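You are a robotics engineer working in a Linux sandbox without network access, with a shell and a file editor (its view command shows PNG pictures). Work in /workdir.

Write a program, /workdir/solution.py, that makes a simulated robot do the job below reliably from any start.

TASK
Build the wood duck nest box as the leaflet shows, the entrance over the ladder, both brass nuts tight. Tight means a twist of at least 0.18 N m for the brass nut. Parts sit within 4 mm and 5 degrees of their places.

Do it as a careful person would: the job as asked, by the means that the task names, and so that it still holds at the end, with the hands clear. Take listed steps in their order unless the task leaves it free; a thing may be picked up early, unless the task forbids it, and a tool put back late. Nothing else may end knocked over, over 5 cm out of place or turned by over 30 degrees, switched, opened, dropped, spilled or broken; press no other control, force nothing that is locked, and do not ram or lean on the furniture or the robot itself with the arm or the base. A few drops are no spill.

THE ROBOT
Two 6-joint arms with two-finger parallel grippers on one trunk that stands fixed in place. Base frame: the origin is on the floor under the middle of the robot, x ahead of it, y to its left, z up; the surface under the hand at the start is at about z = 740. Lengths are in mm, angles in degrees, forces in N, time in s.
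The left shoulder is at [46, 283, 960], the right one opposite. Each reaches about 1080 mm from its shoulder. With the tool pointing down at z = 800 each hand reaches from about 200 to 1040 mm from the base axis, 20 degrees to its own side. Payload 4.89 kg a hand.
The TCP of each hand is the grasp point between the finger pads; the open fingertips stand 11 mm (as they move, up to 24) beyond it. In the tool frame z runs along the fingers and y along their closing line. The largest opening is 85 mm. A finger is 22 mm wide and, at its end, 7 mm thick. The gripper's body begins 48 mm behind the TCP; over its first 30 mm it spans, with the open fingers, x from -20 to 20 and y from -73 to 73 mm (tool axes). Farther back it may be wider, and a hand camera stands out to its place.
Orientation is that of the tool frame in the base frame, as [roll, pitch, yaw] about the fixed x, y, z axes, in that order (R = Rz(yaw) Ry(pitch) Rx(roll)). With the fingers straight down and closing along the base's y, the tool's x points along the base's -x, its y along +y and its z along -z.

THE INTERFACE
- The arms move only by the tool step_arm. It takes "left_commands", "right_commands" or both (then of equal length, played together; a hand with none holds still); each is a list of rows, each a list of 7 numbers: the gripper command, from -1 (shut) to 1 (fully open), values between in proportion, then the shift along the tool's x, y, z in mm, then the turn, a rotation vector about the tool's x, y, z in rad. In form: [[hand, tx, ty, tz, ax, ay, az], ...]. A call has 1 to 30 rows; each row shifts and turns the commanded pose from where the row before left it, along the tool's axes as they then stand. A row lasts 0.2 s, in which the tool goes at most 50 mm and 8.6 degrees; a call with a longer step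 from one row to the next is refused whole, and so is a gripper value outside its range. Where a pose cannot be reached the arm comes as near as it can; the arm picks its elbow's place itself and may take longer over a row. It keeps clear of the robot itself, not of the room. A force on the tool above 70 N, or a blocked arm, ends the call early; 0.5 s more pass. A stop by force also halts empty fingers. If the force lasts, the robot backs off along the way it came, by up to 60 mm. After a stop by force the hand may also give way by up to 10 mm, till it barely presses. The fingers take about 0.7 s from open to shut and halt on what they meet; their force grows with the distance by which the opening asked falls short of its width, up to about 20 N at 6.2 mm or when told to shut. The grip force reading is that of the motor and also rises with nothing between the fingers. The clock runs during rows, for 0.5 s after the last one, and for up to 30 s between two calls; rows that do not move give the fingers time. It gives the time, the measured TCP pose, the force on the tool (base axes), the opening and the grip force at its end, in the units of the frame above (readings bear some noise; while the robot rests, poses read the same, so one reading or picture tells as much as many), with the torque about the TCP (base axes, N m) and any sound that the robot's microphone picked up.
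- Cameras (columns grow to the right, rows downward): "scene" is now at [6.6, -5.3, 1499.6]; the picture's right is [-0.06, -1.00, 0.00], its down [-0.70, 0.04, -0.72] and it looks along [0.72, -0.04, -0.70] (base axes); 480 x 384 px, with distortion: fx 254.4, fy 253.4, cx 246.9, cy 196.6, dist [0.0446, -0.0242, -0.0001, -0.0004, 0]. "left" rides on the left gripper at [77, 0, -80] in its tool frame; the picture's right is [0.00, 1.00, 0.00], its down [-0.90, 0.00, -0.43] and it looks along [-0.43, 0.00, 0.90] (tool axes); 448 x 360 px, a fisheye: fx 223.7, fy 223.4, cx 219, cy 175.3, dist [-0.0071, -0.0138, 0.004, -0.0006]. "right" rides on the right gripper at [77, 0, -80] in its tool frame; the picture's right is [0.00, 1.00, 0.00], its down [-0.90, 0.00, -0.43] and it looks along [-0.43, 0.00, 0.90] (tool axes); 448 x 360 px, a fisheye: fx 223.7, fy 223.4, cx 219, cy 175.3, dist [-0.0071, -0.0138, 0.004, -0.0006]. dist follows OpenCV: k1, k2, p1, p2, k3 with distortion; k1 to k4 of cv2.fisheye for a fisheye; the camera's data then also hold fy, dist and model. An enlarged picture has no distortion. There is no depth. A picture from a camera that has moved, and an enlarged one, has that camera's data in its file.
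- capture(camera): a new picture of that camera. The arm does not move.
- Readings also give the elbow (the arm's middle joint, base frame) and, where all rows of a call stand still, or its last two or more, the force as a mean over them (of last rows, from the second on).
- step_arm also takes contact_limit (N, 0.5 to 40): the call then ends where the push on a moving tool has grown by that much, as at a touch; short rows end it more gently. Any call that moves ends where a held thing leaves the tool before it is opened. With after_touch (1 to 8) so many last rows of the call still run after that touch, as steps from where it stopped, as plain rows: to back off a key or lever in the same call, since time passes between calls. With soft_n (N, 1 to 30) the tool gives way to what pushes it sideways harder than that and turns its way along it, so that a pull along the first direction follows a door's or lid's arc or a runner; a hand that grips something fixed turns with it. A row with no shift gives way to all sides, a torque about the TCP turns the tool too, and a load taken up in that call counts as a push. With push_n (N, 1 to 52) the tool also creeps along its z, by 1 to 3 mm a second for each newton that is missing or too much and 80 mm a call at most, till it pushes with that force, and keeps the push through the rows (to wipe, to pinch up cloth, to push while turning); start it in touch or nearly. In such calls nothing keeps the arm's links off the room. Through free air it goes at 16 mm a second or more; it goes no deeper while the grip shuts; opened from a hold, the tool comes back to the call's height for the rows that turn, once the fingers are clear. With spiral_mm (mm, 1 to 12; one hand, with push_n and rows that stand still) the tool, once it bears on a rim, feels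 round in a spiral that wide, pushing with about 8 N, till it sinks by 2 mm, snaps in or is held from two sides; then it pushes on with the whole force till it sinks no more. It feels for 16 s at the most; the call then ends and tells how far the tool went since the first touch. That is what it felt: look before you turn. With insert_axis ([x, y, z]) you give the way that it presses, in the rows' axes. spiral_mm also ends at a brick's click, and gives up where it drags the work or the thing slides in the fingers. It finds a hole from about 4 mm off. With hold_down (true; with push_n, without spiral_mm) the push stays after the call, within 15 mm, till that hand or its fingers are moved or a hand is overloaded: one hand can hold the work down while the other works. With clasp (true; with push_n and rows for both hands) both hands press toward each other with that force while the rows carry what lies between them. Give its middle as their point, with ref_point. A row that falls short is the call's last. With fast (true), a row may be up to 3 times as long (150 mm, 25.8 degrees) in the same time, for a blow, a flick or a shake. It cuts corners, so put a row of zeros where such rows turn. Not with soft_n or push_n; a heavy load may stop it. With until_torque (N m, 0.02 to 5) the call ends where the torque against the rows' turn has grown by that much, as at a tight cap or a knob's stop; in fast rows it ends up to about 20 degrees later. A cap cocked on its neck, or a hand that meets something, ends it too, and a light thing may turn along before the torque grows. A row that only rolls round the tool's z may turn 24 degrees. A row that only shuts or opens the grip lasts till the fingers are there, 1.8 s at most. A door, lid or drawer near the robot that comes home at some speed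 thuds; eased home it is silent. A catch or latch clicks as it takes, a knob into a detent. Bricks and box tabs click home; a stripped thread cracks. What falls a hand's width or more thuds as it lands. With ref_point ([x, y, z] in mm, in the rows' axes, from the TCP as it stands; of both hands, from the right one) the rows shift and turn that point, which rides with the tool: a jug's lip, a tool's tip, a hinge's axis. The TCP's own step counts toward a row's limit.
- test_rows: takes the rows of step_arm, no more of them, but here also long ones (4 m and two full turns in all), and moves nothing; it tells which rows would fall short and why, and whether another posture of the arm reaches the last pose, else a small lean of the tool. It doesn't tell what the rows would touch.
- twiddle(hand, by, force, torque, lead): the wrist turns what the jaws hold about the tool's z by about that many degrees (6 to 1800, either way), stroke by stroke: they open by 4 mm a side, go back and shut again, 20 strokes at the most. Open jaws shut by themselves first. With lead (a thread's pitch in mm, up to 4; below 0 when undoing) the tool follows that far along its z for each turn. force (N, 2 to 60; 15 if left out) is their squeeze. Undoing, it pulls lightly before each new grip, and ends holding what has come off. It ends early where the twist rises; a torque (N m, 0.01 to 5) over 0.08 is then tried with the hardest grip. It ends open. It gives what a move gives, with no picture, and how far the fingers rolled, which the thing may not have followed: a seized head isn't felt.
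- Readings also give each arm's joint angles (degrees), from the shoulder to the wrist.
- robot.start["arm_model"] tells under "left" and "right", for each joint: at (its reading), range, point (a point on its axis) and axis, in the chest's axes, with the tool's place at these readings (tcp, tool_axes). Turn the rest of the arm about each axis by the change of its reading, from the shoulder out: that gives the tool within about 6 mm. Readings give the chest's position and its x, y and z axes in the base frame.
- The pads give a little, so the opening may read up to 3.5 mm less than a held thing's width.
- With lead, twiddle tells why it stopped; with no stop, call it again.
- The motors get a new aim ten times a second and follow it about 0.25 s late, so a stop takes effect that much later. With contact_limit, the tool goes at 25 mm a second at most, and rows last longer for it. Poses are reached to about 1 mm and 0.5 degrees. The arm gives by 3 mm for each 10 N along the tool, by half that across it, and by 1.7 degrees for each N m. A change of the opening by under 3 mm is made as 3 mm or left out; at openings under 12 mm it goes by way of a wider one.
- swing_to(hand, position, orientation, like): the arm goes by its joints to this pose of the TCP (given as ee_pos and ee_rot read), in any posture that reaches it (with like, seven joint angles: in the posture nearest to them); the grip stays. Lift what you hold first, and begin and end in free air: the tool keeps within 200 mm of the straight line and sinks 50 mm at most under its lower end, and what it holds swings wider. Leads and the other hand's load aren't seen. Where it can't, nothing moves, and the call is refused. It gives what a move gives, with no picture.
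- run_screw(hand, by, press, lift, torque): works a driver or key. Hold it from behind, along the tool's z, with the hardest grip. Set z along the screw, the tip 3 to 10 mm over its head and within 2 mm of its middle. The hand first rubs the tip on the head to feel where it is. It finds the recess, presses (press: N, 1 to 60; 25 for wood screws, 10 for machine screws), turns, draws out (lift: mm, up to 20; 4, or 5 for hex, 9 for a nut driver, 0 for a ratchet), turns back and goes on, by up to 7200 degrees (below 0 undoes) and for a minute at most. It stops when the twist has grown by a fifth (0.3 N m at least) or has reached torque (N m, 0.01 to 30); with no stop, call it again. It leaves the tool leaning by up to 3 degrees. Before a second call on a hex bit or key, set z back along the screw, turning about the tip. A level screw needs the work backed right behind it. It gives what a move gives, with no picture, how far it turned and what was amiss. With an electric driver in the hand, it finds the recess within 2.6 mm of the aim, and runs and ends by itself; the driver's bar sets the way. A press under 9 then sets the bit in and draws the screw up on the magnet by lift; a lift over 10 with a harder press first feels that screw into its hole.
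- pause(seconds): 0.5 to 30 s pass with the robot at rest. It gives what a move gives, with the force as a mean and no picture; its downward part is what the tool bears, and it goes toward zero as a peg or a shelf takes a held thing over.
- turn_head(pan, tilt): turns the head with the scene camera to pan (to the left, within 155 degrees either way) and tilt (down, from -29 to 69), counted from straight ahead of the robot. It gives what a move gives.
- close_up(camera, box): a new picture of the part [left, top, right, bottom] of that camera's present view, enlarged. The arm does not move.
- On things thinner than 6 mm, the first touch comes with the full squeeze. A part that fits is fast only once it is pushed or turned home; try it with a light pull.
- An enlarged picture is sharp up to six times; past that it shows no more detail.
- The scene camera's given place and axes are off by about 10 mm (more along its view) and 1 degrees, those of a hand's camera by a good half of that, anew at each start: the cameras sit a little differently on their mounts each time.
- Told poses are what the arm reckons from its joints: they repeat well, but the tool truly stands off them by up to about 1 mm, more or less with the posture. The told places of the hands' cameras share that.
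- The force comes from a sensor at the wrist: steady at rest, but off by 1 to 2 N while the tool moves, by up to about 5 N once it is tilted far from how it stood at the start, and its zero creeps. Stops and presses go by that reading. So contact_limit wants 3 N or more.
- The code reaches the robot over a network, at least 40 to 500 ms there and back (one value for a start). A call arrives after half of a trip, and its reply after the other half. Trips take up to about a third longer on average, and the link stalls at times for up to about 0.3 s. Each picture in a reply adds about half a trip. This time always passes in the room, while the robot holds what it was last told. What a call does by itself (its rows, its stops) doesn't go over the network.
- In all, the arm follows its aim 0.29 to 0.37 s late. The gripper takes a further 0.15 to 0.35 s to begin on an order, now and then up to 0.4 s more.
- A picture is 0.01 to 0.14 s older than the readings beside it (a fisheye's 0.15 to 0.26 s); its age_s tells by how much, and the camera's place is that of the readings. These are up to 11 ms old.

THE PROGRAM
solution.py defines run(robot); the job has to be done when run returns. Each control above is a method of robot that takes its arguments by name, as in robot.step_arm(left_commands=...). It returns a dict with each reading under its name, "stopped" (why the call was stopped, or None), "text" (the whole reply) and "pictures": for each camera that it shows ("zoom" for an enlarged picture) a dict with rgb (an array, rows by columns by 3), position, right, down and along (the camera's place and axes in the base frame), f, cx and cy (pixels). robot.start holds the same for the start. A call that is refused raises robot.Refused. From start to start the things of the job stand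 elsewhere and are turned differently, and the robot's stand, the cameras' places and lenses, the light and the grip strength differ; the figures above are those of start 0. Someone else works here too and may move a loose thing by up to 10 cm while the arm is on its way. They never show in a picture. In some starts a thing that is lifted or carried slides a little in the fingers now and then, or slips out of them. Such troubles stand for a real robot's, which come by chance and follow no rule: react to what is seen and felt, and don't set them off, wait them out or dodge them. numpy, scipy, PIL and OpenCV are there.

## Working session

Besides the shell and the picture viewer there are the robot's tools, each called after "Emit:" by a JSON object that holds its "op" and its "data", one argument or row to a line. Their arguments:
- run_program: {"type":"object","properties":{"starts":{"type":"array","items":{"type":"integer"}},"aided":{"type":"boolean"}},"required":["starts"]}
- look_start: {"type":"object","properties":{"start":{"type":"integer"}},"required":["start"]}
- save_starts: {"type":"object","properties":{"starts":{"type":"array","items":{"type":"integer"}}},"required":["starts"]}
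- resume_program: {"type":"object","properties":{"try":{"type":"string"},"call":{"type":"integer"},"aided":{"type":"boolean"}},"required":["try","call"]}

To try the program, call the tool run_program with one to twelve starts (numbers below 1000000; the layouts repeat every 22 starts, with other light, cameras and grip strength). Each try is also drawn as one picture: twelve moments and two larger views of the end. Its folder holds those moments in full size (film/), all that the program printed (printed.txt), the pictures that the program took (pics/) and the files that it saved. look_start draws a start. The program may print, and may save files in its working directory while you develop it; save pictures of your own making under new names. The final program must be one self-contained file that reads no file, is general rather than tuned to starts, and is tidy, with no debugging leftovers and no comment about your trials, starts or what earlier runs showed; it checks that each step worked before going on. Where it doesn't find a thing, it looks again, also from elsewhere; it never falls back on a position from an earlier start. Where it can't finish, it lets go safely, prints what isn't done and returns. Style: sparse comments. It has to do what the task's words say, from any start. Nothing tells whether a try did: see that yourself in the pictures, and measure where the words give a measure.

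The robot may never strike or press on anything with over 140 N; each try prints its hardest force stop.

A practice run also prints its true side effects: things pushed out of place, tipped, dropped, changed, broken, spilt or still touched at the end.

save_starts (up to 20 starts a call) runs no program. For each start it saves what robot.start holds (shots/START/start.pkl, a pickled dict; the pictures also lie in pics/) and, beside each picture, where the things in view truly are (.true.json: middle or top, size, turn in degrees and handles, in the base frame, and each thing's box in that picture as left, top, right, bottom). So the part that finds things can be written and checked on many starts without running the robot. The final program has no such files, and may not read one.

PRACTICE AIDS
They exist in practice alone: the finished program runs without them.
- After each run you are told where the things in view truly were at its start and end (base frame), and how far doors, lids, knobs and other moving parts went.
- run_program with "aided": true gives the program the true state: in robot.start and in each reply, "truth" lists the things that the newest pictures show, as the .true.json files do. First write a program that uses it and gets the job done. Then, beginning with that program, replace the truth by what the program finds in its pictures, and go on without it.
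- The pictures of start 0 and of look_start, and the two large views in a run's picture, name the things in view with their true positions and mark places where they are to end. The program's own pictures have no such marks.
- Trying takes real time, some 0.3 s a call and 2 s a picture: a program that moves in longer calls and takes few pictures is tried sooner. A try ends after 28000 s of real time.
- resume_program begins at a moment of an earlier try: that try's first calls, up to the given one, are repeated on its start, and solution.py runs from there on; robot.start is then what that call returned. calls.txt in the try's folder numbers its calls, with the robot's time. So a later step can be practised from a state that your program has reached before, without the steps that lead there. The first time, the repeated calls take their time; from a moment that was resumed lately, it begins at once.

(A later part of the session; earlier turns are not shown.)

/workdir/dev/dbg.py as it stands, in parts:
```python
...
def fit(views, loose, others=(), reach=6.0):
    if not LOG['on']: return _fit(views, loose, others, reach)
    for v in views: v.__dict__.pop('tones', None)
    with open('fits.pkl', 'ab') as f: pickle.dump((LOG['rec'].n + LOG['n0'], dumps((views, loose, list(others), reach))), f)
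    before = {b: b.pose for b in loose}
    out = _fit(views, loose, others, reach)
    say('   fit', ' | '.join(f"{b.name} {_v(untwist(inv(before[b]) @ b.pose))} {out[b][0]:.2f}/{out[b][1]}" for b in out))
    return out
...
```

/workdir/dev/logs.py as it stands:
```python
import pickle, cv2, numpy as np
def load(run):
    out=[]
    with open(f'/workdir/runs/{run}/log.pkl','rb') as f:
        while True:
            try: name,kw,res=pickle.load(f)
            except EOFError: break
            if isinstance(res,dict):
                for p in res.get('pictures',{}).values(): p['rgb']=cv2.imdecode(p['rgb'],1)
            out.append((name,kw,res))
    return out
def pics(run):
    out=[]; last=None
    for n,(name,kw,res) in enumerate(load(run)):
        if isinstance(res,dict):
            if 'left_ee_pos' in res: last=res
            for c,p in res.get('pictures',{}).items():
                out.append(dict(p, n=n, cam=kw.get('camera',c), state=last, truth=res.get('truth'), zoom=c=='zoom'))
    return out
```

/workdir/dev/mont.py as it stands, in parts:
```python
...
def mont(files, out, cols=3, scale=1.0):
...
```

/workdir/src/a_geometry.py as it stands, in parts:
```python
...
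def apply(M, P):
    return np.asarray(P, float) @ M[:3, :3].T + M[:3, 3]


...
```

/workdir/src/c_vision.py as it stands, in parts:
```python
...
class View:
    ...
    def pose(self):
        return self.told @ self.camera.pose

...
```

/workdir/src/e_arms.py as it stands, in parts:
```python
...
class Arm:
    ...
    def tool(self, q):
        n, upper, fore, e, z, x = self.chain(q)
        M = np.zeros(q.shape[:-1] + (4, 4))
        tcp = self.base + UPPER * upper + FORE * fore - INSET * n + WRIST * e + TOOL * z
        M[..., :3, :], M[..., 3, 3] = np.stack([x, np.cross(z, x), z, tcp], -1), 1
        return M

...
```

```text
truly, at the start (base frame, mm): nest box floor middle [916.0, 7.0, 777.0], turned 13.0 degrees; wall board middle [740.0, 247.0, 804.0], turned 0.0 degrees; wall board middle [740.0, -247.0, 804.0], turned 0.0 degrees; wall board middle [740.0, 291.0, 804.0], turned 0.0 degrees; wall board middle [740.0, -291.0, 804.0], turned 0.0 degrees; wall board middle [740.0, 335.0, 804.0], turned 0.0 degrees; wall board middle [740.0, -335.0, 804.0], turned 0.0 degrees; wall board middle [740.0, 379.0, 804.0], turned 0.0 degrees; wall board middle [740.0, -379.0, 804.0], turned 0.0 degrees; entrance board middle [740.0, 203.0, 804.0], turned 0.0 degrees; wall board middle [740.0, -203.0, 804.0], turned 0.0 degrees; wall board middle [740.0, 423.0, 804.0], turned 0.0 degrees; wall board middle [740.0, -423.0, 804.0], turned 0.0 degrees; top board middle [740.0, 467.0, 795.0], turned 0.0 degrees; top board middle [740.0, -467.0, 795.0], turned 0.0 degrees; duckling ladder middle [702.0, -9.0, 749.0], turned 1.0 degrees
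truly, at the end (base frame, mm): nest box floor middle [684.0, 1.0, 777.0], turned 180.0 degrees; wall board middle [684.0, 99.0, 814.0], turned 0.0 degrees; wall board middle [586.0, 1.0, 869.0], turned 90.0 degrees; wall board middle [781.0, 1.0, 869.0], turned 90.0 degrees; wall board middle [725.0, -269.0, 776.0], turned 1.0 degrees; wall board middle [684.0, 99.0, 924.0], turned 0.0 degrees; wall board middle [740.0, -335.0, 804.0], turned 0.0 degrees; wall board middle [740.0, 379.0, 804.0], turned 0.0 degrees; wall board middle [740.0, -379.0, 804.0], turned 0.0 degrees; entrance board middle [740.0, 203.0, 804.0], turned 0.0 degrees; wall board middle [684.0, -96.0, 814.0], turned 0.0 degrees; wall board middle [740.0, 423.0, 804.0], turned 0.0 degrees; wall board middle [740.0, -423.0, 804.0], turned 0.0 degrees; top board middle [740.0, 467.0, 795.0], turned 0.0 degrees; top board middle [740.0, -467.0, 795.0], turned 0.0 degrees; duckling ladder middle [684.0, 76.0, 859.0], turned 180.0 degrees
 gap 15.2
 118    fit wall board [-0.0 0.5 -0.6 -0.4 0.2 0.0] 0.75/219 | floor [0.3 0.0 0.0 -0.0 -0.0 0.2] 0.76/546
 120    step_arm right {'contact_limit': 6} [588.0 -10.2 919.8] F [-0.2 0.1 0.7] gap 14.8 -> CONTACT | 
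 120   seat True [-0.4 0.4 -0.7 0.1 0.1 0.2] box [684.8 2.2 740.5] 0.0
 123    fit wall board [-0.5 1.3 -0.1 0.2 -0.0 0.3] 0.94/220 | floor [-0.6 0.1 0.0 -0.0 -0.0 0.0] 0.76/524
 123 == 7 a side wall 1  t=259 real=39689
 126    fit wall board [0.4 0.1 0.0 -0.0 0.0 -0.0] 0.95/174
 129   took wall board left at [740.8 291.7 749.0] -0 grip [-11.0 0.0 105.5] [0.00 0.00 -1.00] off [-0.3 0.0 0.4 0.1 -0.0 -0.2] gap 14.8
 131    fit wall board [0.1 -0.1 -2.9 0.0 0.1 -0.1] 0.81/164 | floor [-0.4 0.7 0.0 -0.0 -0.0 -0.2] 0.83/606
 133    step_arm left {'contact_limit': 6} [781.2 -10.4 925.9] F [0.2 0.9 1.7] gap 14.8 -> CONTACT | 
 133   seat True [-1.0 -0.4 3.4 0.0 -0.3 -0.1] box [683.8 3.1 740.5] -0.2
 136    fit wall board [-0.2 -0.5 -0.1 -0.0 -0.0 0.1] 0.91/137 | floor [0.2 -0.5 0.0 -0.0 0.0 0.0] 0.82/535
 136 == 8 front wall 2  t=285 real=39733
 138    fit wall board [0.2 0.1 0.0 -0.0 -0.0 -0.1] 0.95/169
 141   took wall board left at [740.6 335.7 749.0] -0 grip [-55.0 0.0 105.5] [0.00 0.00 -1.00] off [-0.2 -0.0 -0.0 0.1 0.4 0.1] gap 15.2
 143    fit wall board [1.3 0.3 -1.5 -0.2 -0.7 -0.1] 0.91/97 | floor [0.5 -0.2 -0.0 -0.0 -0.0 0.1] 0.81/635
 145    step_arm left {'contact_limit': 6} [629.8 98.3 974.3] F [0.3 0.7 2.5] gap 14.8 -> CONTACT | 
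 145   seat True [1.4 -0.1 -2.6 0.1 -0.5 -0.2] box [684.5 2.4 740.5] -0.1
 148    fit wall board [-0.1 0.1 -0.1 -0.1 -0.0 -0.2] 0.92/101 | floor [0.4 -0.8 -0.0 -0.0 -0.0 0.2] 0.84/736
 148 == 9 back wall 2  t=307 real=39771
 151    fit wall board [-0.2 -0.0 0.0 -0.0 0.0 0.1] 0.92/238
 154   took wall board right at [740.8 -290.7 749.0] 0 grip [-11.0 0.0 105.5] [0.00 0.00 -1.00] off [-0.2 -0.0 -0.5 0.0 -0.4 0.5] gap 14.8
 155    step_arm right {} [702.8 -182.1 1058.0] F [0.3 0.2 0.0] gap 0.0 -> stopped in row 11 (right hand): the held thing left the tool; the commanded pose is now the measured one | 
 155 TROUBLE the wall board slipped out of the right hand from [740.9 -290.7 749.0] 0 stop at [713.6 -182.2 952.0] 0 thud
 162   truth [('wall board', [725.0, -269.0, 776.0], 1.0, 90), ('wall board', [740.0, -335.0, 804.0], 0.0, 0), ('wall board', [740.0, -379.0, 804.0], 0.0, 0), ('wall board', [684.0, -96.0, 814.0], 0.0, 0)]
 162    fit wall board [3.2 -0.3 -0.6 0.7 0.0 1.2] 0.33/411
 162 FAILED not in the slot

start 38: the program ran to its end; ended at 441 s after 208 calls; force stops 0; side effects: none; picture: runs/017_start38/film.png
truly, at the start (base frame, mm): nest box floor middle [982.0, 118.0, 777.0], turned -85.0 degrees; wall board middle [740.0, 397.0, 804.0], turned 0.0 degrees; wall board middle [740.0, -97.0, 804.0], turned 0.0 degrees; wall board middle [740.0, 441.0, 804.0], turned 0.0 degrees; wall board middle [740.0, -141.0, 804.0], turned 0.0 degrees; wall board middle [740.0, 485.0, 804.0], turned 0.0 degrees; wall board middle [740.0, -185.0, 804.0], turned 0.0 degrees; wall board middle [740.0, 529.0, 804.0], turned 0.0 degrees; wall board middle [740.0, -229.0, 804.0], turned 0.0 degrees; entrance board middle [740.0, 353.0, 804.0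], turned 0.0 degrees; wall board middle [740.0, -53.0, 804.0], turned 0.0 degrees; wall board middle [740.0, 573.0, 804.0], turned 0.0 degrees; wall board middle [740.0, -273.0, 804.0], turned 0.0 degrees; top board middle [740.0, 617.0, 795.0], turned 0.0 degrees; top board middle [740.0, -317.0, 795.0], turned 0.0 degrees; duckling ladder middle [685.0, 222.0, 749.0], turned -5.0 degrees
truly, at the end (base frame, mm): nest box floor middle [684.0, 114.0, 777.0], turned 180.0 degrees; wall board middle [685.0, 212.0, 814.0], turned 0.0 degrees; wall board middle [586.0, 114.0, 869.0], turned 89.0 degrees; wall board middle [781.0, 113.0, 869.0], turned 90.0 degrees; wall board middle [683.0, 16.0, 924.0], turned 0.0 degrees; wall board middle [684.0, 211.0, 924.0], turned 0.0 degrees; wall board middle [586.0, 114.0, 979.0], turned 90.0 degrees; wall board middle [781.0, 113.0, 979.0], turned -90.0 degrees; wall board middle [683.0, 16.0, 1034.0], turned 0.0 degrees; entrance board middle [684.0, 210.0, 1034.0], turned 0.0 degrees; wall board middle [683.0, 17.0, 814.0], turned 0.0 degrees; wall board middle [740.0, 573.0, 804.0], turned 0.0 degrees; wall board middle [726.0, -294.0, 814.0], turned 7.0 degrees; top board middle [740.0, 617.0, 795.0], turned 0.0 degrees; top board middle [740.0, -321.0, 796.0], turned 0.0 degrees; duckling ladder middle [683.0, 190.0, 859.0], turned 0.0 degrees
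-11.0 0.0 105.5] [0.00 0.00 -1.00] off [-0.1 0.0 -0.1 -0.1 -0.3 -0.2] gap 15.1
 165    fit wall board [1.7 -0.2 0.4 -0.1 -0.3 0.2] 0.98/171 | floor [-0.4 -0.4 0.0 0.0 -0.0 0.0] 0.62/757
 167    step_arm left {'contact_limit': 6} [780.3 123.5 1029.6] F [0.0 0.4 1.2] gap 14.8 -> CONTACT | 
 167   seat True [0.4 -0.3 0.5 -0.2 -0.2 -0.2] box [684.6 112.8 739.2] -0.1
 170    fit wall board [-0.2 -0.6 -0.0 -0.6 -0.0 -0.1] 0.94/203 | floor [-0.5 0.2 0.0 0.0 -0.0 -0.1] 0.64/847
 170 == 12 front wall 3  t=366 real=39915
 172    fit entrance board [-0.4 0.2 0.0 -0.0 -0.0 -0.0] 0.90/193
 175   took entrance board left at [740.2 353.4 749.0] 0 grip [-11.0 0.0 105.5] [0.00 0.00 -1.00] off [-0.1 -0.0 0.3 0.2 -0.0 -0.1] gap 14.8
 177    fit entrance board [0.0 0.0 -0.1 -0.1 -0.1 0.1] 0.85/181 | floor [1.2 0.8 0.0 -0.0 -0.0 -0.0] 0.79/545
 179    step_arm left {'contact_limit': 6} [672.9 209.6 1084.3] F [-1.3 -0.4 0.8] gap 14.8 -> CONTACT | 
 179   seat True [0.4 -0.6 0.5 -0.1 -0.1 -0.1] box [685.3 113.9 739.2] -0.2
 182    fit entrance board [0.2 -0.4 0.1 0.0 0.1 -0.1] 0.92/162 | floor [0.3 -0.8 0.0 -0.0 -0.0 -0.1] 0.76/716
 182 == 13 back wall 3  t=389 real=39956
 185    fit wall board [0.0 -0.1 0.0 0.0 0.0 -0.0] 0.94/236
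 188   took wall board right at [740.8 -229.7 749.0] -0 grip [-11.0 0.0 105.5] [0.00 0.00 -1.00] off [-0.1 0.0 0.2 -0.1 -0.2 -0.3] gap 15.1
 190    fit wall board [0.1 -0.2 -0.4 0.2 -0.5 0.1] 0.90/242 | floor [-0.1 1.0 0.0 0.0 0.0 -0.0] 0.75/902
 192    step_arm right {'contact_limit': 6} [673.1 15.8 1084.3] F [0.0 -0.6 1.1] gap 14.8 -> CONTACT | 
 192   seat True [0.7 -0.2 0.7 0.0 -0.2 0.3] box [685.6 114.1 739.2] -0.3
 195    fit wall board [0.5 0.2 0.1 0.2 0.1 0.3] 0.97/217 | floor [0.2 0.3 0.0 0.0 0.0 0.0] 0.72/927
 195 == 14 a side wall 3  t=416 real=40002
 197    fit wall board [-0.3 -0.2 0.0 0.0 -0.0 0.0] 0.87/241
 200   took wall board right at [740.5 -273.8 749.0] 0 grip [-13.3 0.0 106.6] [0.12 0.00 -0.99] off [0.2 0.0 -0.2 0.0 0.1 0.0] gap 14.8
 201    step_arm right {} [657.1 -220.4 1085.5] F [0.3 -0.8 0.0] gap 0.0 -> stopped in row 10 (right hand): the held thing left the tool; the commanded pose is now the measured one | 
 201 TROUBLE the wall board slipped out of the right hand from [740.8 -273.6 749.0] -0 stop at [669.9 -216.7 978.7] 18 thud
 208   truth [('wall board', [726.0, -294.0, 814.0], 7.0, 39), ('top board', [740.0, -321.0, 796.0], 0.0, 6)]
 208    fit wall board [1.4 0.1 -0.1 0.4 -0.1 -0.1] 0.30/391
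 208 FAILED not in the slot
```

```bash
cd /workdir/dev; python - <<'E'
from lib import *
ims=[]
for run in ('017_start27','017_start37','017_start38'):
    P=[p for p in pics(run) if p['zoom']][-3:]
    ims+=[p['rgb'][...,::-1] for p in P]
mont(ims,'v/a.png',3,1.0)
E
grep -h "TROUBLE\|refound" ../runs/017*/printed.txt | cut -c1-160; grep -c . ../runs/017*/printed.txt | head -0; for f in ../runs/017*/printed.txt; do echo $f $(awk '/standing the ladder/{f=1} /front wall 1/{f=0} f&&/fit ladder/{print $4,$5,$6,$7,$10}' $f | tr '\n' '|'); done
```

```text
  68 TROUBLE the floor is not where it was
  70   refound [-38.0 221.5 -0.0 -0.0 -0.0 -91.1]
  73 TROUBLE the floor is not where it was
  75   refound [0.5 -0.9 -0.0 -0.0 -0.0 -0.0]
  77 TROUBLE the floor is not where it was
  79   refound [-0.2 -0.1 -0.0 0.0 -0.0 -0.0]
  81 TROUBLE the floor is not where it was
  83   refound [0.1 0.0 0.0 -0.0 0.0 0.0]
 236 TROUBLE the top board slipped out of the right hand from [741.1 -317.0 749.0] 0 stop at [746.5 -307.1 834.4] -0 None
 107 TROUBLE the wall board slipped out of the right hand from [739.8 -197.7 749.0] -0 stop at [739.7 -197.5 861.2] -0 None
 113 TROUBLE the wall board slipped out of the left hand from [740.8 339.6 749.0] -0 stop at [740.0 339.2 832.4] -1 None
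 264 TROUBLE the roof half slipped out of the left hand from [971.7 463.5 740.0] 101 stop at [883.0 445.5 1029.2] 98 thud
 258 TROUBLE the roof half is not where it was
 261   refound [32.4 48.9 -0.0 0.0 -0.0 -1.7]
  57 TROUBLE the left hand missed the nut
  65   refound [37.3 43.2 -0.0 -0.0 0.0 -0.0]
  29 TROUBLE the left hand missed the nut
  31   refound [-83.9 8.4 -0.0 -0.0 0.0 0.0]
 155 TROUBLE the wall board slipped out of the right hand from [740.9 -290.7 749.0] 0 stop at [713.6 -182.2 952.0] 0 thud
  38 TROUBLE the nut slipped out of the left hand from [705.1 83.0 740.0] 0 stop at [633.8 710.0 759.3] 0 None
 201 TROUBLE the wall board slipped out of the right hand from [740.8 -273.6 749.0] -0 stop at [669.9 -216.7 978.7] 18 thud
../runs/017_start23/printed.txt [0.4 -0.7 0.0 0.0 0.76/293|[0.4 -0.0 0.0 -0.1 0.86/254|
../runs/017_start24/printed.txt [0.3 -0.8 0.0 -0.1 0.76/258|[0.5 0.3 0.0 -0.1 0.89/336|
../runs/017_start26/printed.txt [0.3 -0.2 0.0 -0.1 0.77/352|
../runs/017_start27/printed.txt [0.2 -0.8 0.0 -0.0 0.74/277|[0.5 -0.3 0.0 -0.2 0.89/258|
../runs/017_start29/printed.txt [0.3 0.6 0.0 0.2 0.86/359|
../runs/017_start31/printed.txt [0.0 0.6 0.0 0.3 0.86/264|
../runs/017_start32/printed.txt [0.3 0.5 0.0 0.1 0.83/272|
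../runs/017_start34/printed.txt [0.6 0.3 0.0 -0.1 0.74/291|[0.4 0.5 0.0 0.0 0.76/284|[0.7 0.1 0.0 0.0 0.88/278|
../runs/017_start35/printed.txt [0.7 0.8 0.0 0.3 0.92/261|
../runs/017_start36/printed.txt [0.2 0.7 -0.0 0.1 0.90/351|
../runs/017_start37/printed.txt [0.3 0.7 -0.0 0.5 0.75/254|[0.3 0.5 0.0 0.4 0.91/328|
../runs/017_start38/printed.txt [0.6 1.3 -0.0 0.3 0.89/379|
```

View /workdir/dev/v/a.png

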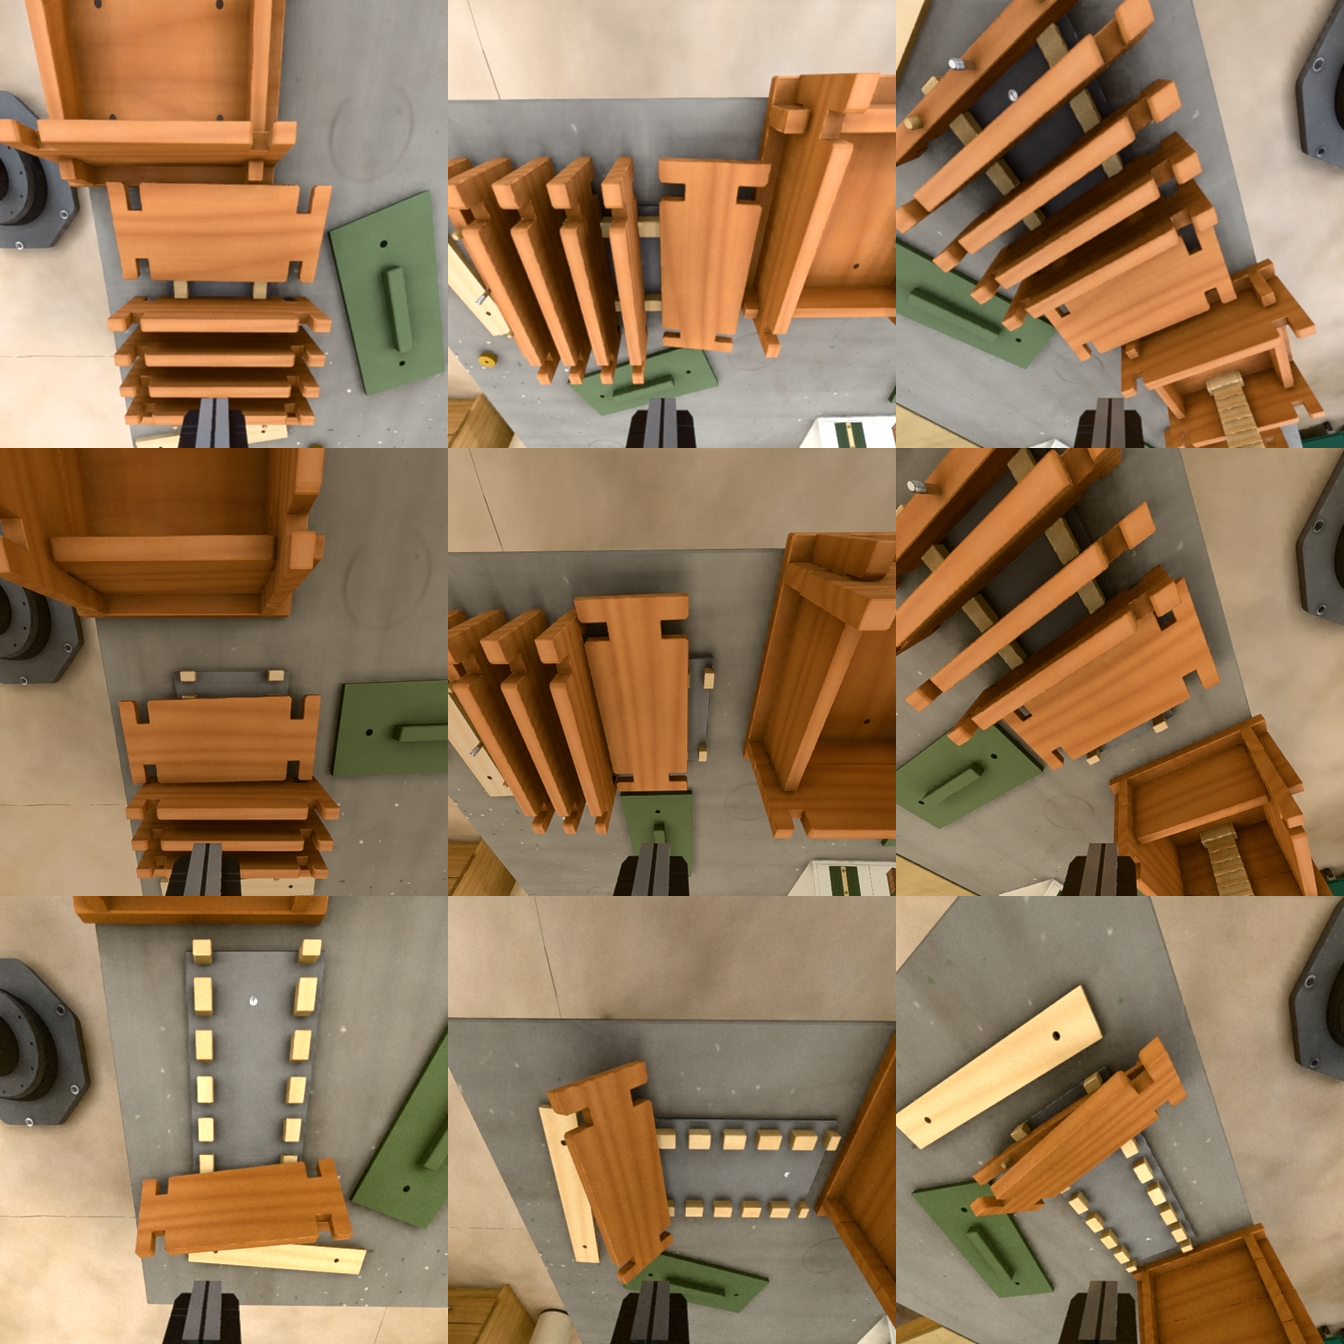

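```bash
cd /workdir/dev; cat > fitlog.py <<'E'
from lib import *
import io, zlib, __main__
class U(pickle.Unpickler):
    def persistent_load(s,n): return None if n=='ROBOT' else globals().get(n)
    def find_class(s,m,n): return globals()[n] if n in ('Shape','Body','Camera','View','Arm','Job','Plan','Boxes','Kind','Grips') else super().find_class(m,n)
def loads(b): return U(io.BytesIO(zlib.decompress(b))).load()
def fits(run):
    out=[]
    with open(f'/workdir/runs/{run}/fits.pkl','rb') as f:
        while True:
            try: n,b=pickle.load(f)
            except EOFError: return out
            out.append((n,*loads(b)))
def truths(run):
    T={}
    with open(f'/workdir/runs/{run}/log.pkl','rb') as f:
        n=0
        while True:
            try: name,kw,res=pickle.load(f)
            except EOFError: return T
            T[n]=res.get('truth') or []; n+=1
E
cat > t_bias.py <<'E'
from fitlog import *
rows={}
for s in (24,26,31,32,34,35,36):
    run=f'017_start{s}'; T=truths(run); line=[]
    heads=[(int(l.split()[0]),int(l.split()[2])) for l in open(f'../runs/{run}/printed.txt') if ' == ' in l]
    fl=None; seen={}
    for n,views,loose,others,reach in fits(run):
        t=T[n]; f=[x for x in t if 'floor' in x['name']]; fl=f[0] if f else fl
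        step=max(k for m,k in heads if m<n)
        bs=list(loose)
        if len(bs)!=2 or step<4: continue
        fit(views,loose,others,reach); b,box=bs
        kind='m' if loose[b][0]!=1.5 else 'c'
        if (step,kind) in seen: continue
        seen[step,kind]=1
        e=box.pose[:2,3]-fl['centre'][:2]
        mid=apply(b.pose,(0,0,55 if 'top' not in b.name else 46))
        c=[x for x in t if np.linalg.norm(np.subtract(x['centre'],mid))<9 and 'board' in x['name']]
        eb=mid-c[0]['centre'] if c else np.full(3,np.nan)
        cam=views[0].pose[:2,3]-views[0].tool[:2,3]
        rows.setdefault((step,kind),[]).append(np.r_[e,eb,cam,views[0].camera.name=='left'])
for k,v in sorted(rows.items()):
    v=np.array(v); print(k,'box',v[:,:2].mean(0).round(1),'sd',v[:,:2].std(0).round(1),'part',np.nanmean(v[:,2:5],0).round(1),'sd',np.nanstd(v[:,2:5],0).round(1),'cam',v[:,5:7].mean(0).round(0),'L%.1f'%v[:,7].mean())
E
python t_bias.py 2>&1 | grep -v Warn | grep -v "var =\|print(k"
```

```text
(4, 'c') box [-0.4 -0.3] sd [0.6 0.6] part [ 0.2 -0.  -0.1] sd [0.6 0.4 0.4] cam [-100.   -1.] L1.0
(4, 'm') box [-0.1  0. ] sd [0.6 0.6] part [ 0.7  0.1 -0.2] sd [1.  0.5 1.8] cam [-99.  -1.] L1.0
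(5, 'c') box [0.4 0. ] sd [0.8 0.8] part [ 0.6 -0.2  0.3] sd [0.7 0.7 0.4] cam [-76.  -1.] L0.0
(5, 'm') box [ 0.4 -0.1] sd [0.8 1. ] part [ 0.1 -0.1 -0. ] sd [0.3 0.7 0.3] cam [-76.  -1.] L0.0
(6, 'c') box [ 0.8 -0.1] sd [0.8 0.9] part [ 0.5 -0.1  0. ] sd [0.4 0.8 0.7] cam [  1. -76.] L0.0
(6, 'm') box [ 0.5 -0.2] sd [0.7 0.8] part [ 0.6  0.2 -0.4] sd [0.3 0.7 0.4] cam [  1. -76.] L0.0
(7, 'c') box [-0.1  0. ] sd [0.7 0.7] part [-0.2  0.3  0.1] sd [0.8 0.6 0.2] cam [  2. -76.] L1.0
(7, 'm') box [-0.2  0. ] sd [0.7 0.6] part [-0.2  0.  -0.4] sd [0.8 0.4 0.6] cam [  2. -75.] L1.0
(8, 'c') box [ 0.5 -0.5] sd [0.3 0.8] part [-0.2 -0.1 -0.1] sd [0.4 0.6 0.5] cam [-76.  -1.] L1.0
(8, 'm') box [ 0.5 -0.1] sd [0.2 0.8] part [ 0.  -0.  -1.1] sd [0.4 0.4 0.4] cam [-76.  -1.] L1.0
(9, 'c') box [ 0.8 -0.6] sd [0.8 0.8] part [-0.  -0.2  0.4] sd [0.7 0.5 0.4] cam [-76.  -1.] L0.0
(9, 'm') box [ 0.8 -0.5] sd [0.6 1.4] part [-0.   0.1  0.1] sd [0.3 0.6 0.3] cam [-76.  -1.] L0.0
(10, 'c') box [ 1.1 -0.8] sd [0.7 1.1] part [ 0.3 -0.2  0. ] sd [0.4 0.7 0.7] cam [  1. -79.] L0.0
(10, 'm') box [ 1.  -0.9] sd [0.7 1. ] part [ 0.4  0.1 -0.1] sd [0.6 0.9 0.4] cam [  1. -79.] L0.0
(11, 'c') box [ 0.1 -0.5] sd [0.6 0.7] part [-0.4  0.1  0.2] sd [0.4 0.7 0.2] cam [-1. 77.] L1.0
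(11, 'm') box [ 0.4 -0.2] sd [0.5 0.7] part [-0.1  0.3 -0.1] sd [0.5 0.7 0.7] cam [-2. 78.] L1.0
(12, 'c') box [ 1.  -0.8] sd [0.5 0.8] part [-0.4 -0.2 -0. ] sd [0.6 0.7 0.5] cam [-78.  -1.] L1.0
(12, 'm') box [ 0.7 -0.8] sd [0.3 0.9] part [-0.4 -0.1 -0.3] sd [0.5 0.7 0.5] cam [-78.  -1.] L1.0
(13, 'c') box [ 1.4 -0.6] sd [0.7 1.1] part [ 0.4 -0.2  0.4] sd [0.4 0.4 0.4] cam [-76.  -1.] L0.0
(13, 'm') box [ 1.5 -0.8] sd [0.8 1.2] part [0.2 0.1 0.1] sd [0.6 0.5 0.5] cam [-76.  -1.] L0.0
(14, 'c') box [ 1.7 -1.1] sd [0.8 1.4] part [ 0.2 -0.2  0.1] sd [0.3 0.8 0.7] cam [  1. -89.] L0.0
(14, 'm') box [ 1.7 -1.1] sd [0.8 1.2] part [0.3 0.5 0.1] sd [0.3 0.6 0.9] cam [  1. -90.] L0.0
(15, 'c') box [ 0.9 -0.8] sd [0.6 0.9] part [-0.2  0.2  0.2] sd [0.3 0.7 0.2] cam [ 0. 75.] L1.0
(15, 'm') box [ 1.3 -0.8] sd [0.9 0.9] part [-0.3  0.2 -0.2] sd [0.4 0.5 0.7] cam [-1. 75.] L1.0
(16, 'c') box [ 1.4 -1.9] sd [1.  0.9] part [-0.2 -0.3 -0.1] sd [0.7 0.4 0.4] cam [-84.  -1.] L1.0
(16, 'm') box [ 1.6 -1.4] sd [1.1 1.1] part [-0.5 -0.1  0.7] sd [0.7 0.3 1.7] cam [-85.  -1.] L1.0
(17, 'c') box [ 2.1 -1.2] sd [1.3 0.9] part [ 0.5 -0.3  0.4] sd [0.5 0.5 0.3] cam [-87.  -1.] L0.0
(17, 'm') box [ 2.  -1.2] sd [1.  1.1] part [-0.3  0.1  0.6] sd [0.5 0.6 1.8] cam [-87.  -1.] L0.0
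(18, 'c') box [ 1.7 -1.1] sd [1.3 1.2] part [nan nan nan] sd [nan nan nan] cam [  0. -36.] L0.7
(18, 'm') box [ 1.9 -1.2] sd [0.9 1.3] part [nan nan nan] sd [nan nan nan] cam [  0. -36.] L0.7
(19, 'c') box [ 1.2 -0.8] sd [2.1 1.3] part [nan nan nan] sd [nan nan nan] cam [ -1. -42.] L0.3
(19, 'm') box [ 1.7 -1.1] sd [2.  1.2] part [nan nan nan] sd [nan nan nan] cam [ -1. -42.] L0.3
(20, 'c') box [ 2.6 -1.3] sd [1.1 1.1] part [nan nan nan] sd [nan nan nan] cam [ -0. -12.] L0.0
(20, 'm') box [ 2.7 -1.7] sd [1.1 1.4] part [nan nan nan] sd [nan nan nan] cam [ -1. -26.] L0.0
(21, 'm') box [ 2.8 -1.3] sd [0.8 1.1] part [nan nan nan] sd [nan nan nan] cam [-39. -25.] L0.2
(22, 'm') box [ 2.1 -1.5] sd [1.  0.7] part [nan nan nan] sd [nan nan nan] cam [-1. 33.] L1.0
```

```bash
cd /workdir; wc -l src/*.py dev/*.py; cat src/a_geometry.py src/b_shapes.py
```

```text
    84 src/a_geometry.py
   139 src/b_shapes.py
   239 src/c_vision.py
   149 src/d_finding.py
   148 src/e_arms.py
   165 src/f_rig.py
    45 src/g_grips.py
   194 src/h_bench.py
   364 src/i_job.py
    70 dev/base.py
    60 dev/dbg.py
    21 dev/fitlog.py
    41 dev/hook.py
    31 dev/lib.py
    19 dev/logs.py
    10 dev/mk.py
    12 dev/mont.py
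    17 dev/rec.py
     6 dev/sub.py
    23 dev/t_bias.py
    19 dev/t_cal.py
    13 dev/t_d2.py
     9 dev/t_dbg.py
    44 dev/t_dims.py
    34 dev/t_find.py
    15 dev/t_kin.py
    79 dev/t_plan.py
    12 dev/t_rack.py
    20 dev/t_tab.py
    14 dev/t_tone.py
     7 dev/t_view.py
    13 dev/x_look.py
  2116 total
"""Builds the wood duck nest box: ladder, twelve walls, two top boards, roof, batten and nuts."""
import collections
import functools
import itertools
import math

import cv2
import numpy as np
from scipy.optimize import least_squares
from scipy.sparse.csgraph import dijkstra
from scipy.spatial import cKDTree
from scipy.spatial.transform import Rotation

cv2.setNumThreads(1)

HANDS = ("left", "right")
SIDE = {"left": 1, "right": -1}
TABLE = 740.0
UP = np.array([0.0, 0.0, 1.0])


class Failed(Exception):
    """A step did not work."""


# ---------------------------------------------------------------- frames

def frame(R=None, p=(0, 0, 0)):
    M = np.eye(4)
    if R is not None:
        M[:3, :3] = R
    M[:3, 3] = p
    return M


def shift(x=0.0, y=0.0, z=0.0):
    return frame(None, (x, y, z))


def rot(axis, degrees):
    return frame(Rotation.from_euler(axis, degrees, degrees=True).as_matrix())


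def flat(x, y, z, yaw):
    return shift(x, y, z) @ rot("z", yaw)


def inv(M):
    return frame(M[:3, :3].T, -M[:3, :3].T @ M[:3, 3])


def apply(M, P):
    return np.asarray(P, float) @ M[:3, :3].T + M[:3, 3]


def unit(v):
    v = np.asarray(v, float)
    return v / np.maximum(np.linalg.norm(v, axis=-1, keepdims=True), 1e-9)


def twist(v):
    return frame(Rotation.from_rotvec(np.radians(v[3:])).as_matrix(), v[:3])


def untwist(M):
    return np.r_[M[:3, 3], np.degrees(Rotation.from_matrix(M[:3, :3]).as_rotvec())]


def apart(A, B):
    v = untwist(inv(A) @ B)
    return float(np.linalg.norm(v[:3])), float(np.linalg.norm(v[3:]))


def yaw_of(M):
    return math.degrees(math.atan2(M[1, 0], M[0, 0]))


def wrap(angle, period=360.0):
    return (angle + period / 2) % period - period / 2


DOWN = frame(np.diag([-1.0, 1.0, -1.0]))
CAMERA = shift(77, 0, -80) @ rot("y", -25.48) @ rot("z", 90)



# ---------------------------------------------------------------- shapes of the kit and the gripper

LENGTH, THICK, HEIGHT = 250.0, 15.0, 110.0
WALL, NOTCH, CHAMFER = 97.5, 9.0, 3.0
PLATE, SOCKET = 19.0, 75.0
DOWEL, STUD = 68.0, 37.0
PITCH, RACK_BASE, RACK_SIDE = 44.0, 9.0, 335.0
RIDGE = PLATE + 3.5 * HEIGHT
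FOOT = shift(0, SOCKET, PLATE)
ON_END = frame(np.array([[0.0, 1, 0], [0, 0, 1], [1, 0, 0]])) @ shift(100, 0, -9)


class Shape:
    """Edges to look for in pictures, and boxes (poses, half sizes) that hide things and can be run into."""

    def __init__(self, edges=(), poses=(), halves=()):
        self.edges = np.array(edges, float).reshape(-1, 2, 3)
        self.poses = np.array(poses, float).reshape(-1, 4, 4)
        self.halves = np.array(halves, float).reshape(-1, 3)

    def __add__(self, other):
        return Shape(np.r_[self.edges, other.edges], np.r_[self.poses, other.poses], np.r_[self.halves, other.halves])

    def at(self, M):
        return Shape(apply(M, self.edges), M @ self.poses, self.halves)


def together(shapes):
    return sum(shapes, Shape())


def loop(points):
    return Shape([(points[i - 1], points[i]) for i in range(len(points))])


def rectangle(x, y, z):
    return loop([(-x, -y, z), (x, -y, z), (x, y, z), (-x, y, z)])


def ellipse(rx, ry, z, n):
    t = np.arange(n) * 2 * np.pi / n
    grow = 2 / (1 + math.cos(np.pi / n))
    return loop(np.c_[grow * rx * np.cos(t), grow * ry * np.sin(t), np.full(n, z)])


def cuboid(low, high):
    return Shape((), shift(*np.add(low, high) / 2), np.subtract(high, low) / 2)


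def solid(x, y, z0, z1):
    return cuboid((-x, -y, z0), (x, y, z1))


def block(x, y, z0, z1):
    posts = [((a, b, z0), (a, b, z1)) for a in (-x, x) for b in (-y, y)]
    return rectangle(x, y, z0) + rectangle(x, y, z1) + Shape(posts) + solid(x, y, z0, z1)


def cylinder(r, z0, z1):
    return together(solid(0.97 * r, 0.26 * r, z0, z1).at(rot("z", a)) for a in range(0, 180, 30))


def pair(shape, x):
    return shape.at(shift(-x)) + shape.at(shift(x))


def board(height, below, above):
    end, t, deep = LENGTH / 2, THICK / 2, HEIGHT / 4
    a, b = WALL - NOTCH, WALL + NOTCH

    def rim(z, inward, notched):
        if not notched:
            return [(end, z)]
        c, d = z + inward * CHAMFER, z + inward * deep
        return [(a - CHAMFER, z), (a, c), (a, d), (b, d), (b, c), (b + CHAMFER, z), (end, z)]

    half = rim(0, 1, below) + rim(height, -1, above)[::-1]
    outline = half + [(-x, z) for x, z in half[::-1]]
    faces = together(loop([(x, y, z) for x, z in outline]) for y in (-t, t))
    across = Shape([((x, -t, z), (x, t, z)) for x, z in outline if abs(x) in (a, b, end)])
    return (faces + across + solid(a, t, 0, height) + solid(end, t, deep * below, height - deep * above)
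            + pair(solid((end - b) / 2, t, 0, height), (end + b) / 2))


def peg(r, top, z0, z1):
    return ellipse(top, top, z1, 8) + solid(r, r, z0, z1 - 1.5)


def fingertip(gap):
    """How far the fingertips stand beyond the TCP."""
    return math.sqrt(57.5 ** 2 - (gap / 2 - 5.7) ** 2) - 33


def fingers_shape(gap):
    g, tip = gap / 2, fingertip(gap)
    finger = (cuboid((-11.5, g, tip - 40), (11.5, g + 8, tip)) + cuboid((-14, g, tip - 50), (14, g + 14, tip - 10))
              + cuboid((-15, g, tip - 64), (15, g + 31, tip - 35)) + cuboid((-20, g, tip - 70), (20, g + 12, tip - 40))
              + cuboid((-15, g, -65), (15, min(g + 42, 74), tip - 56)))
    return finger + finger.at(rot("z", 180)) + solid(20, max(g + 31, 62), -85, -48)


HAND_BODY = (solid(21, 44, -95, -48) + solid(38, 38, -140, -88) + cuboid((-58, -18, -108), (-30, 18, -66))
             + cuboid((58, -17, -106), (96, 17, -70)) + cuboid((36, -7, -120), (62, 7, -95)))
WALL_BOARD = board(HEIGHT, True, True)
ENTRANCE = WALL_BOARD + together(ellipse(50, 38.5, y, 28).at(shift(z=55) @ rot("x", 90)) for y in (-7.5, 7.5))
TOP_BOARD = board(HEIGHT / 2, True, False) + pair(peg(4, 2.5, 55, 73), DOWEL) + peg(3, 2, 55, 55 + STUD)
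RACK = solid(80, 157, 0, RACK_BASE) + pair(solid(10, 153, 0, 31), 58)

# half: the outline's half sides; level: the height it shows at; period: the turn that leaves it alike (0: any)
Kind = collections.namedtuple("Kind", "name shape colour half level period")
FLOOR = Kind("floor", block(125, 125, 0, PLATE)
             + pair(board(HEIGHT / 2, False, True).at(flat(0, 0, PLATE, 90)), WALL)
             + (block(31.8, 11.8, PLATE, 44) + rectangle(25.6, 5.6, 44)).at(shift(y=SOCKET)),
             "cedar", (125, 125), 25, 360)
LADDER = Kind("ladder", block(100, 25, 4, 14)
              + together(block(4, 25, z, z + 4).at(shift(23.1 * k - 52.2)) for k in range(7) for z in (0, 14)),
              "pale", (100, 25), 12, 360)
STANDING = LADDER.shape.at(ON_END)
ROOF = Kind("roof half", block(140, 64, 0, 12) + block(64.5, 10, 12, 31) + pair(ellipse(4.6, 4.6, 12, 10), WALL),
            "green", (140, 64), 8, 180)
BATTEN = Kind("batten", block(140, 22.1, 0, 12) + pair(ellipse(3.6, 3.6, 12, 10), WALL), "pale", (140, 22), 9, 180)
NUT = Kind("nut", ellipse(14, 14, 0, 16) + ellipse(14, 14, 15, 16) + ellipse(3.2, 3.2, 15, 8) + cylinder(14, 0, 15),
           "brass", (14, 14), 10, 0)


def slot(side, k):
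    """Where the k-th board from the middle of the table stands in its rack."""
    return shift(0, side * (k - 3) * PITCH, RACK_BASE)


def full_rack(side):
    return RACK + together((WALL_BOARD if k < 6 else TOP_BOARD).at(slot(side, k)) for k in range(7))


class Body:
    def __init__(self, name, shape, pose, kind=None):
        self.name, self.shape, self.pose, self.kind = name, shape, pose, kind
```

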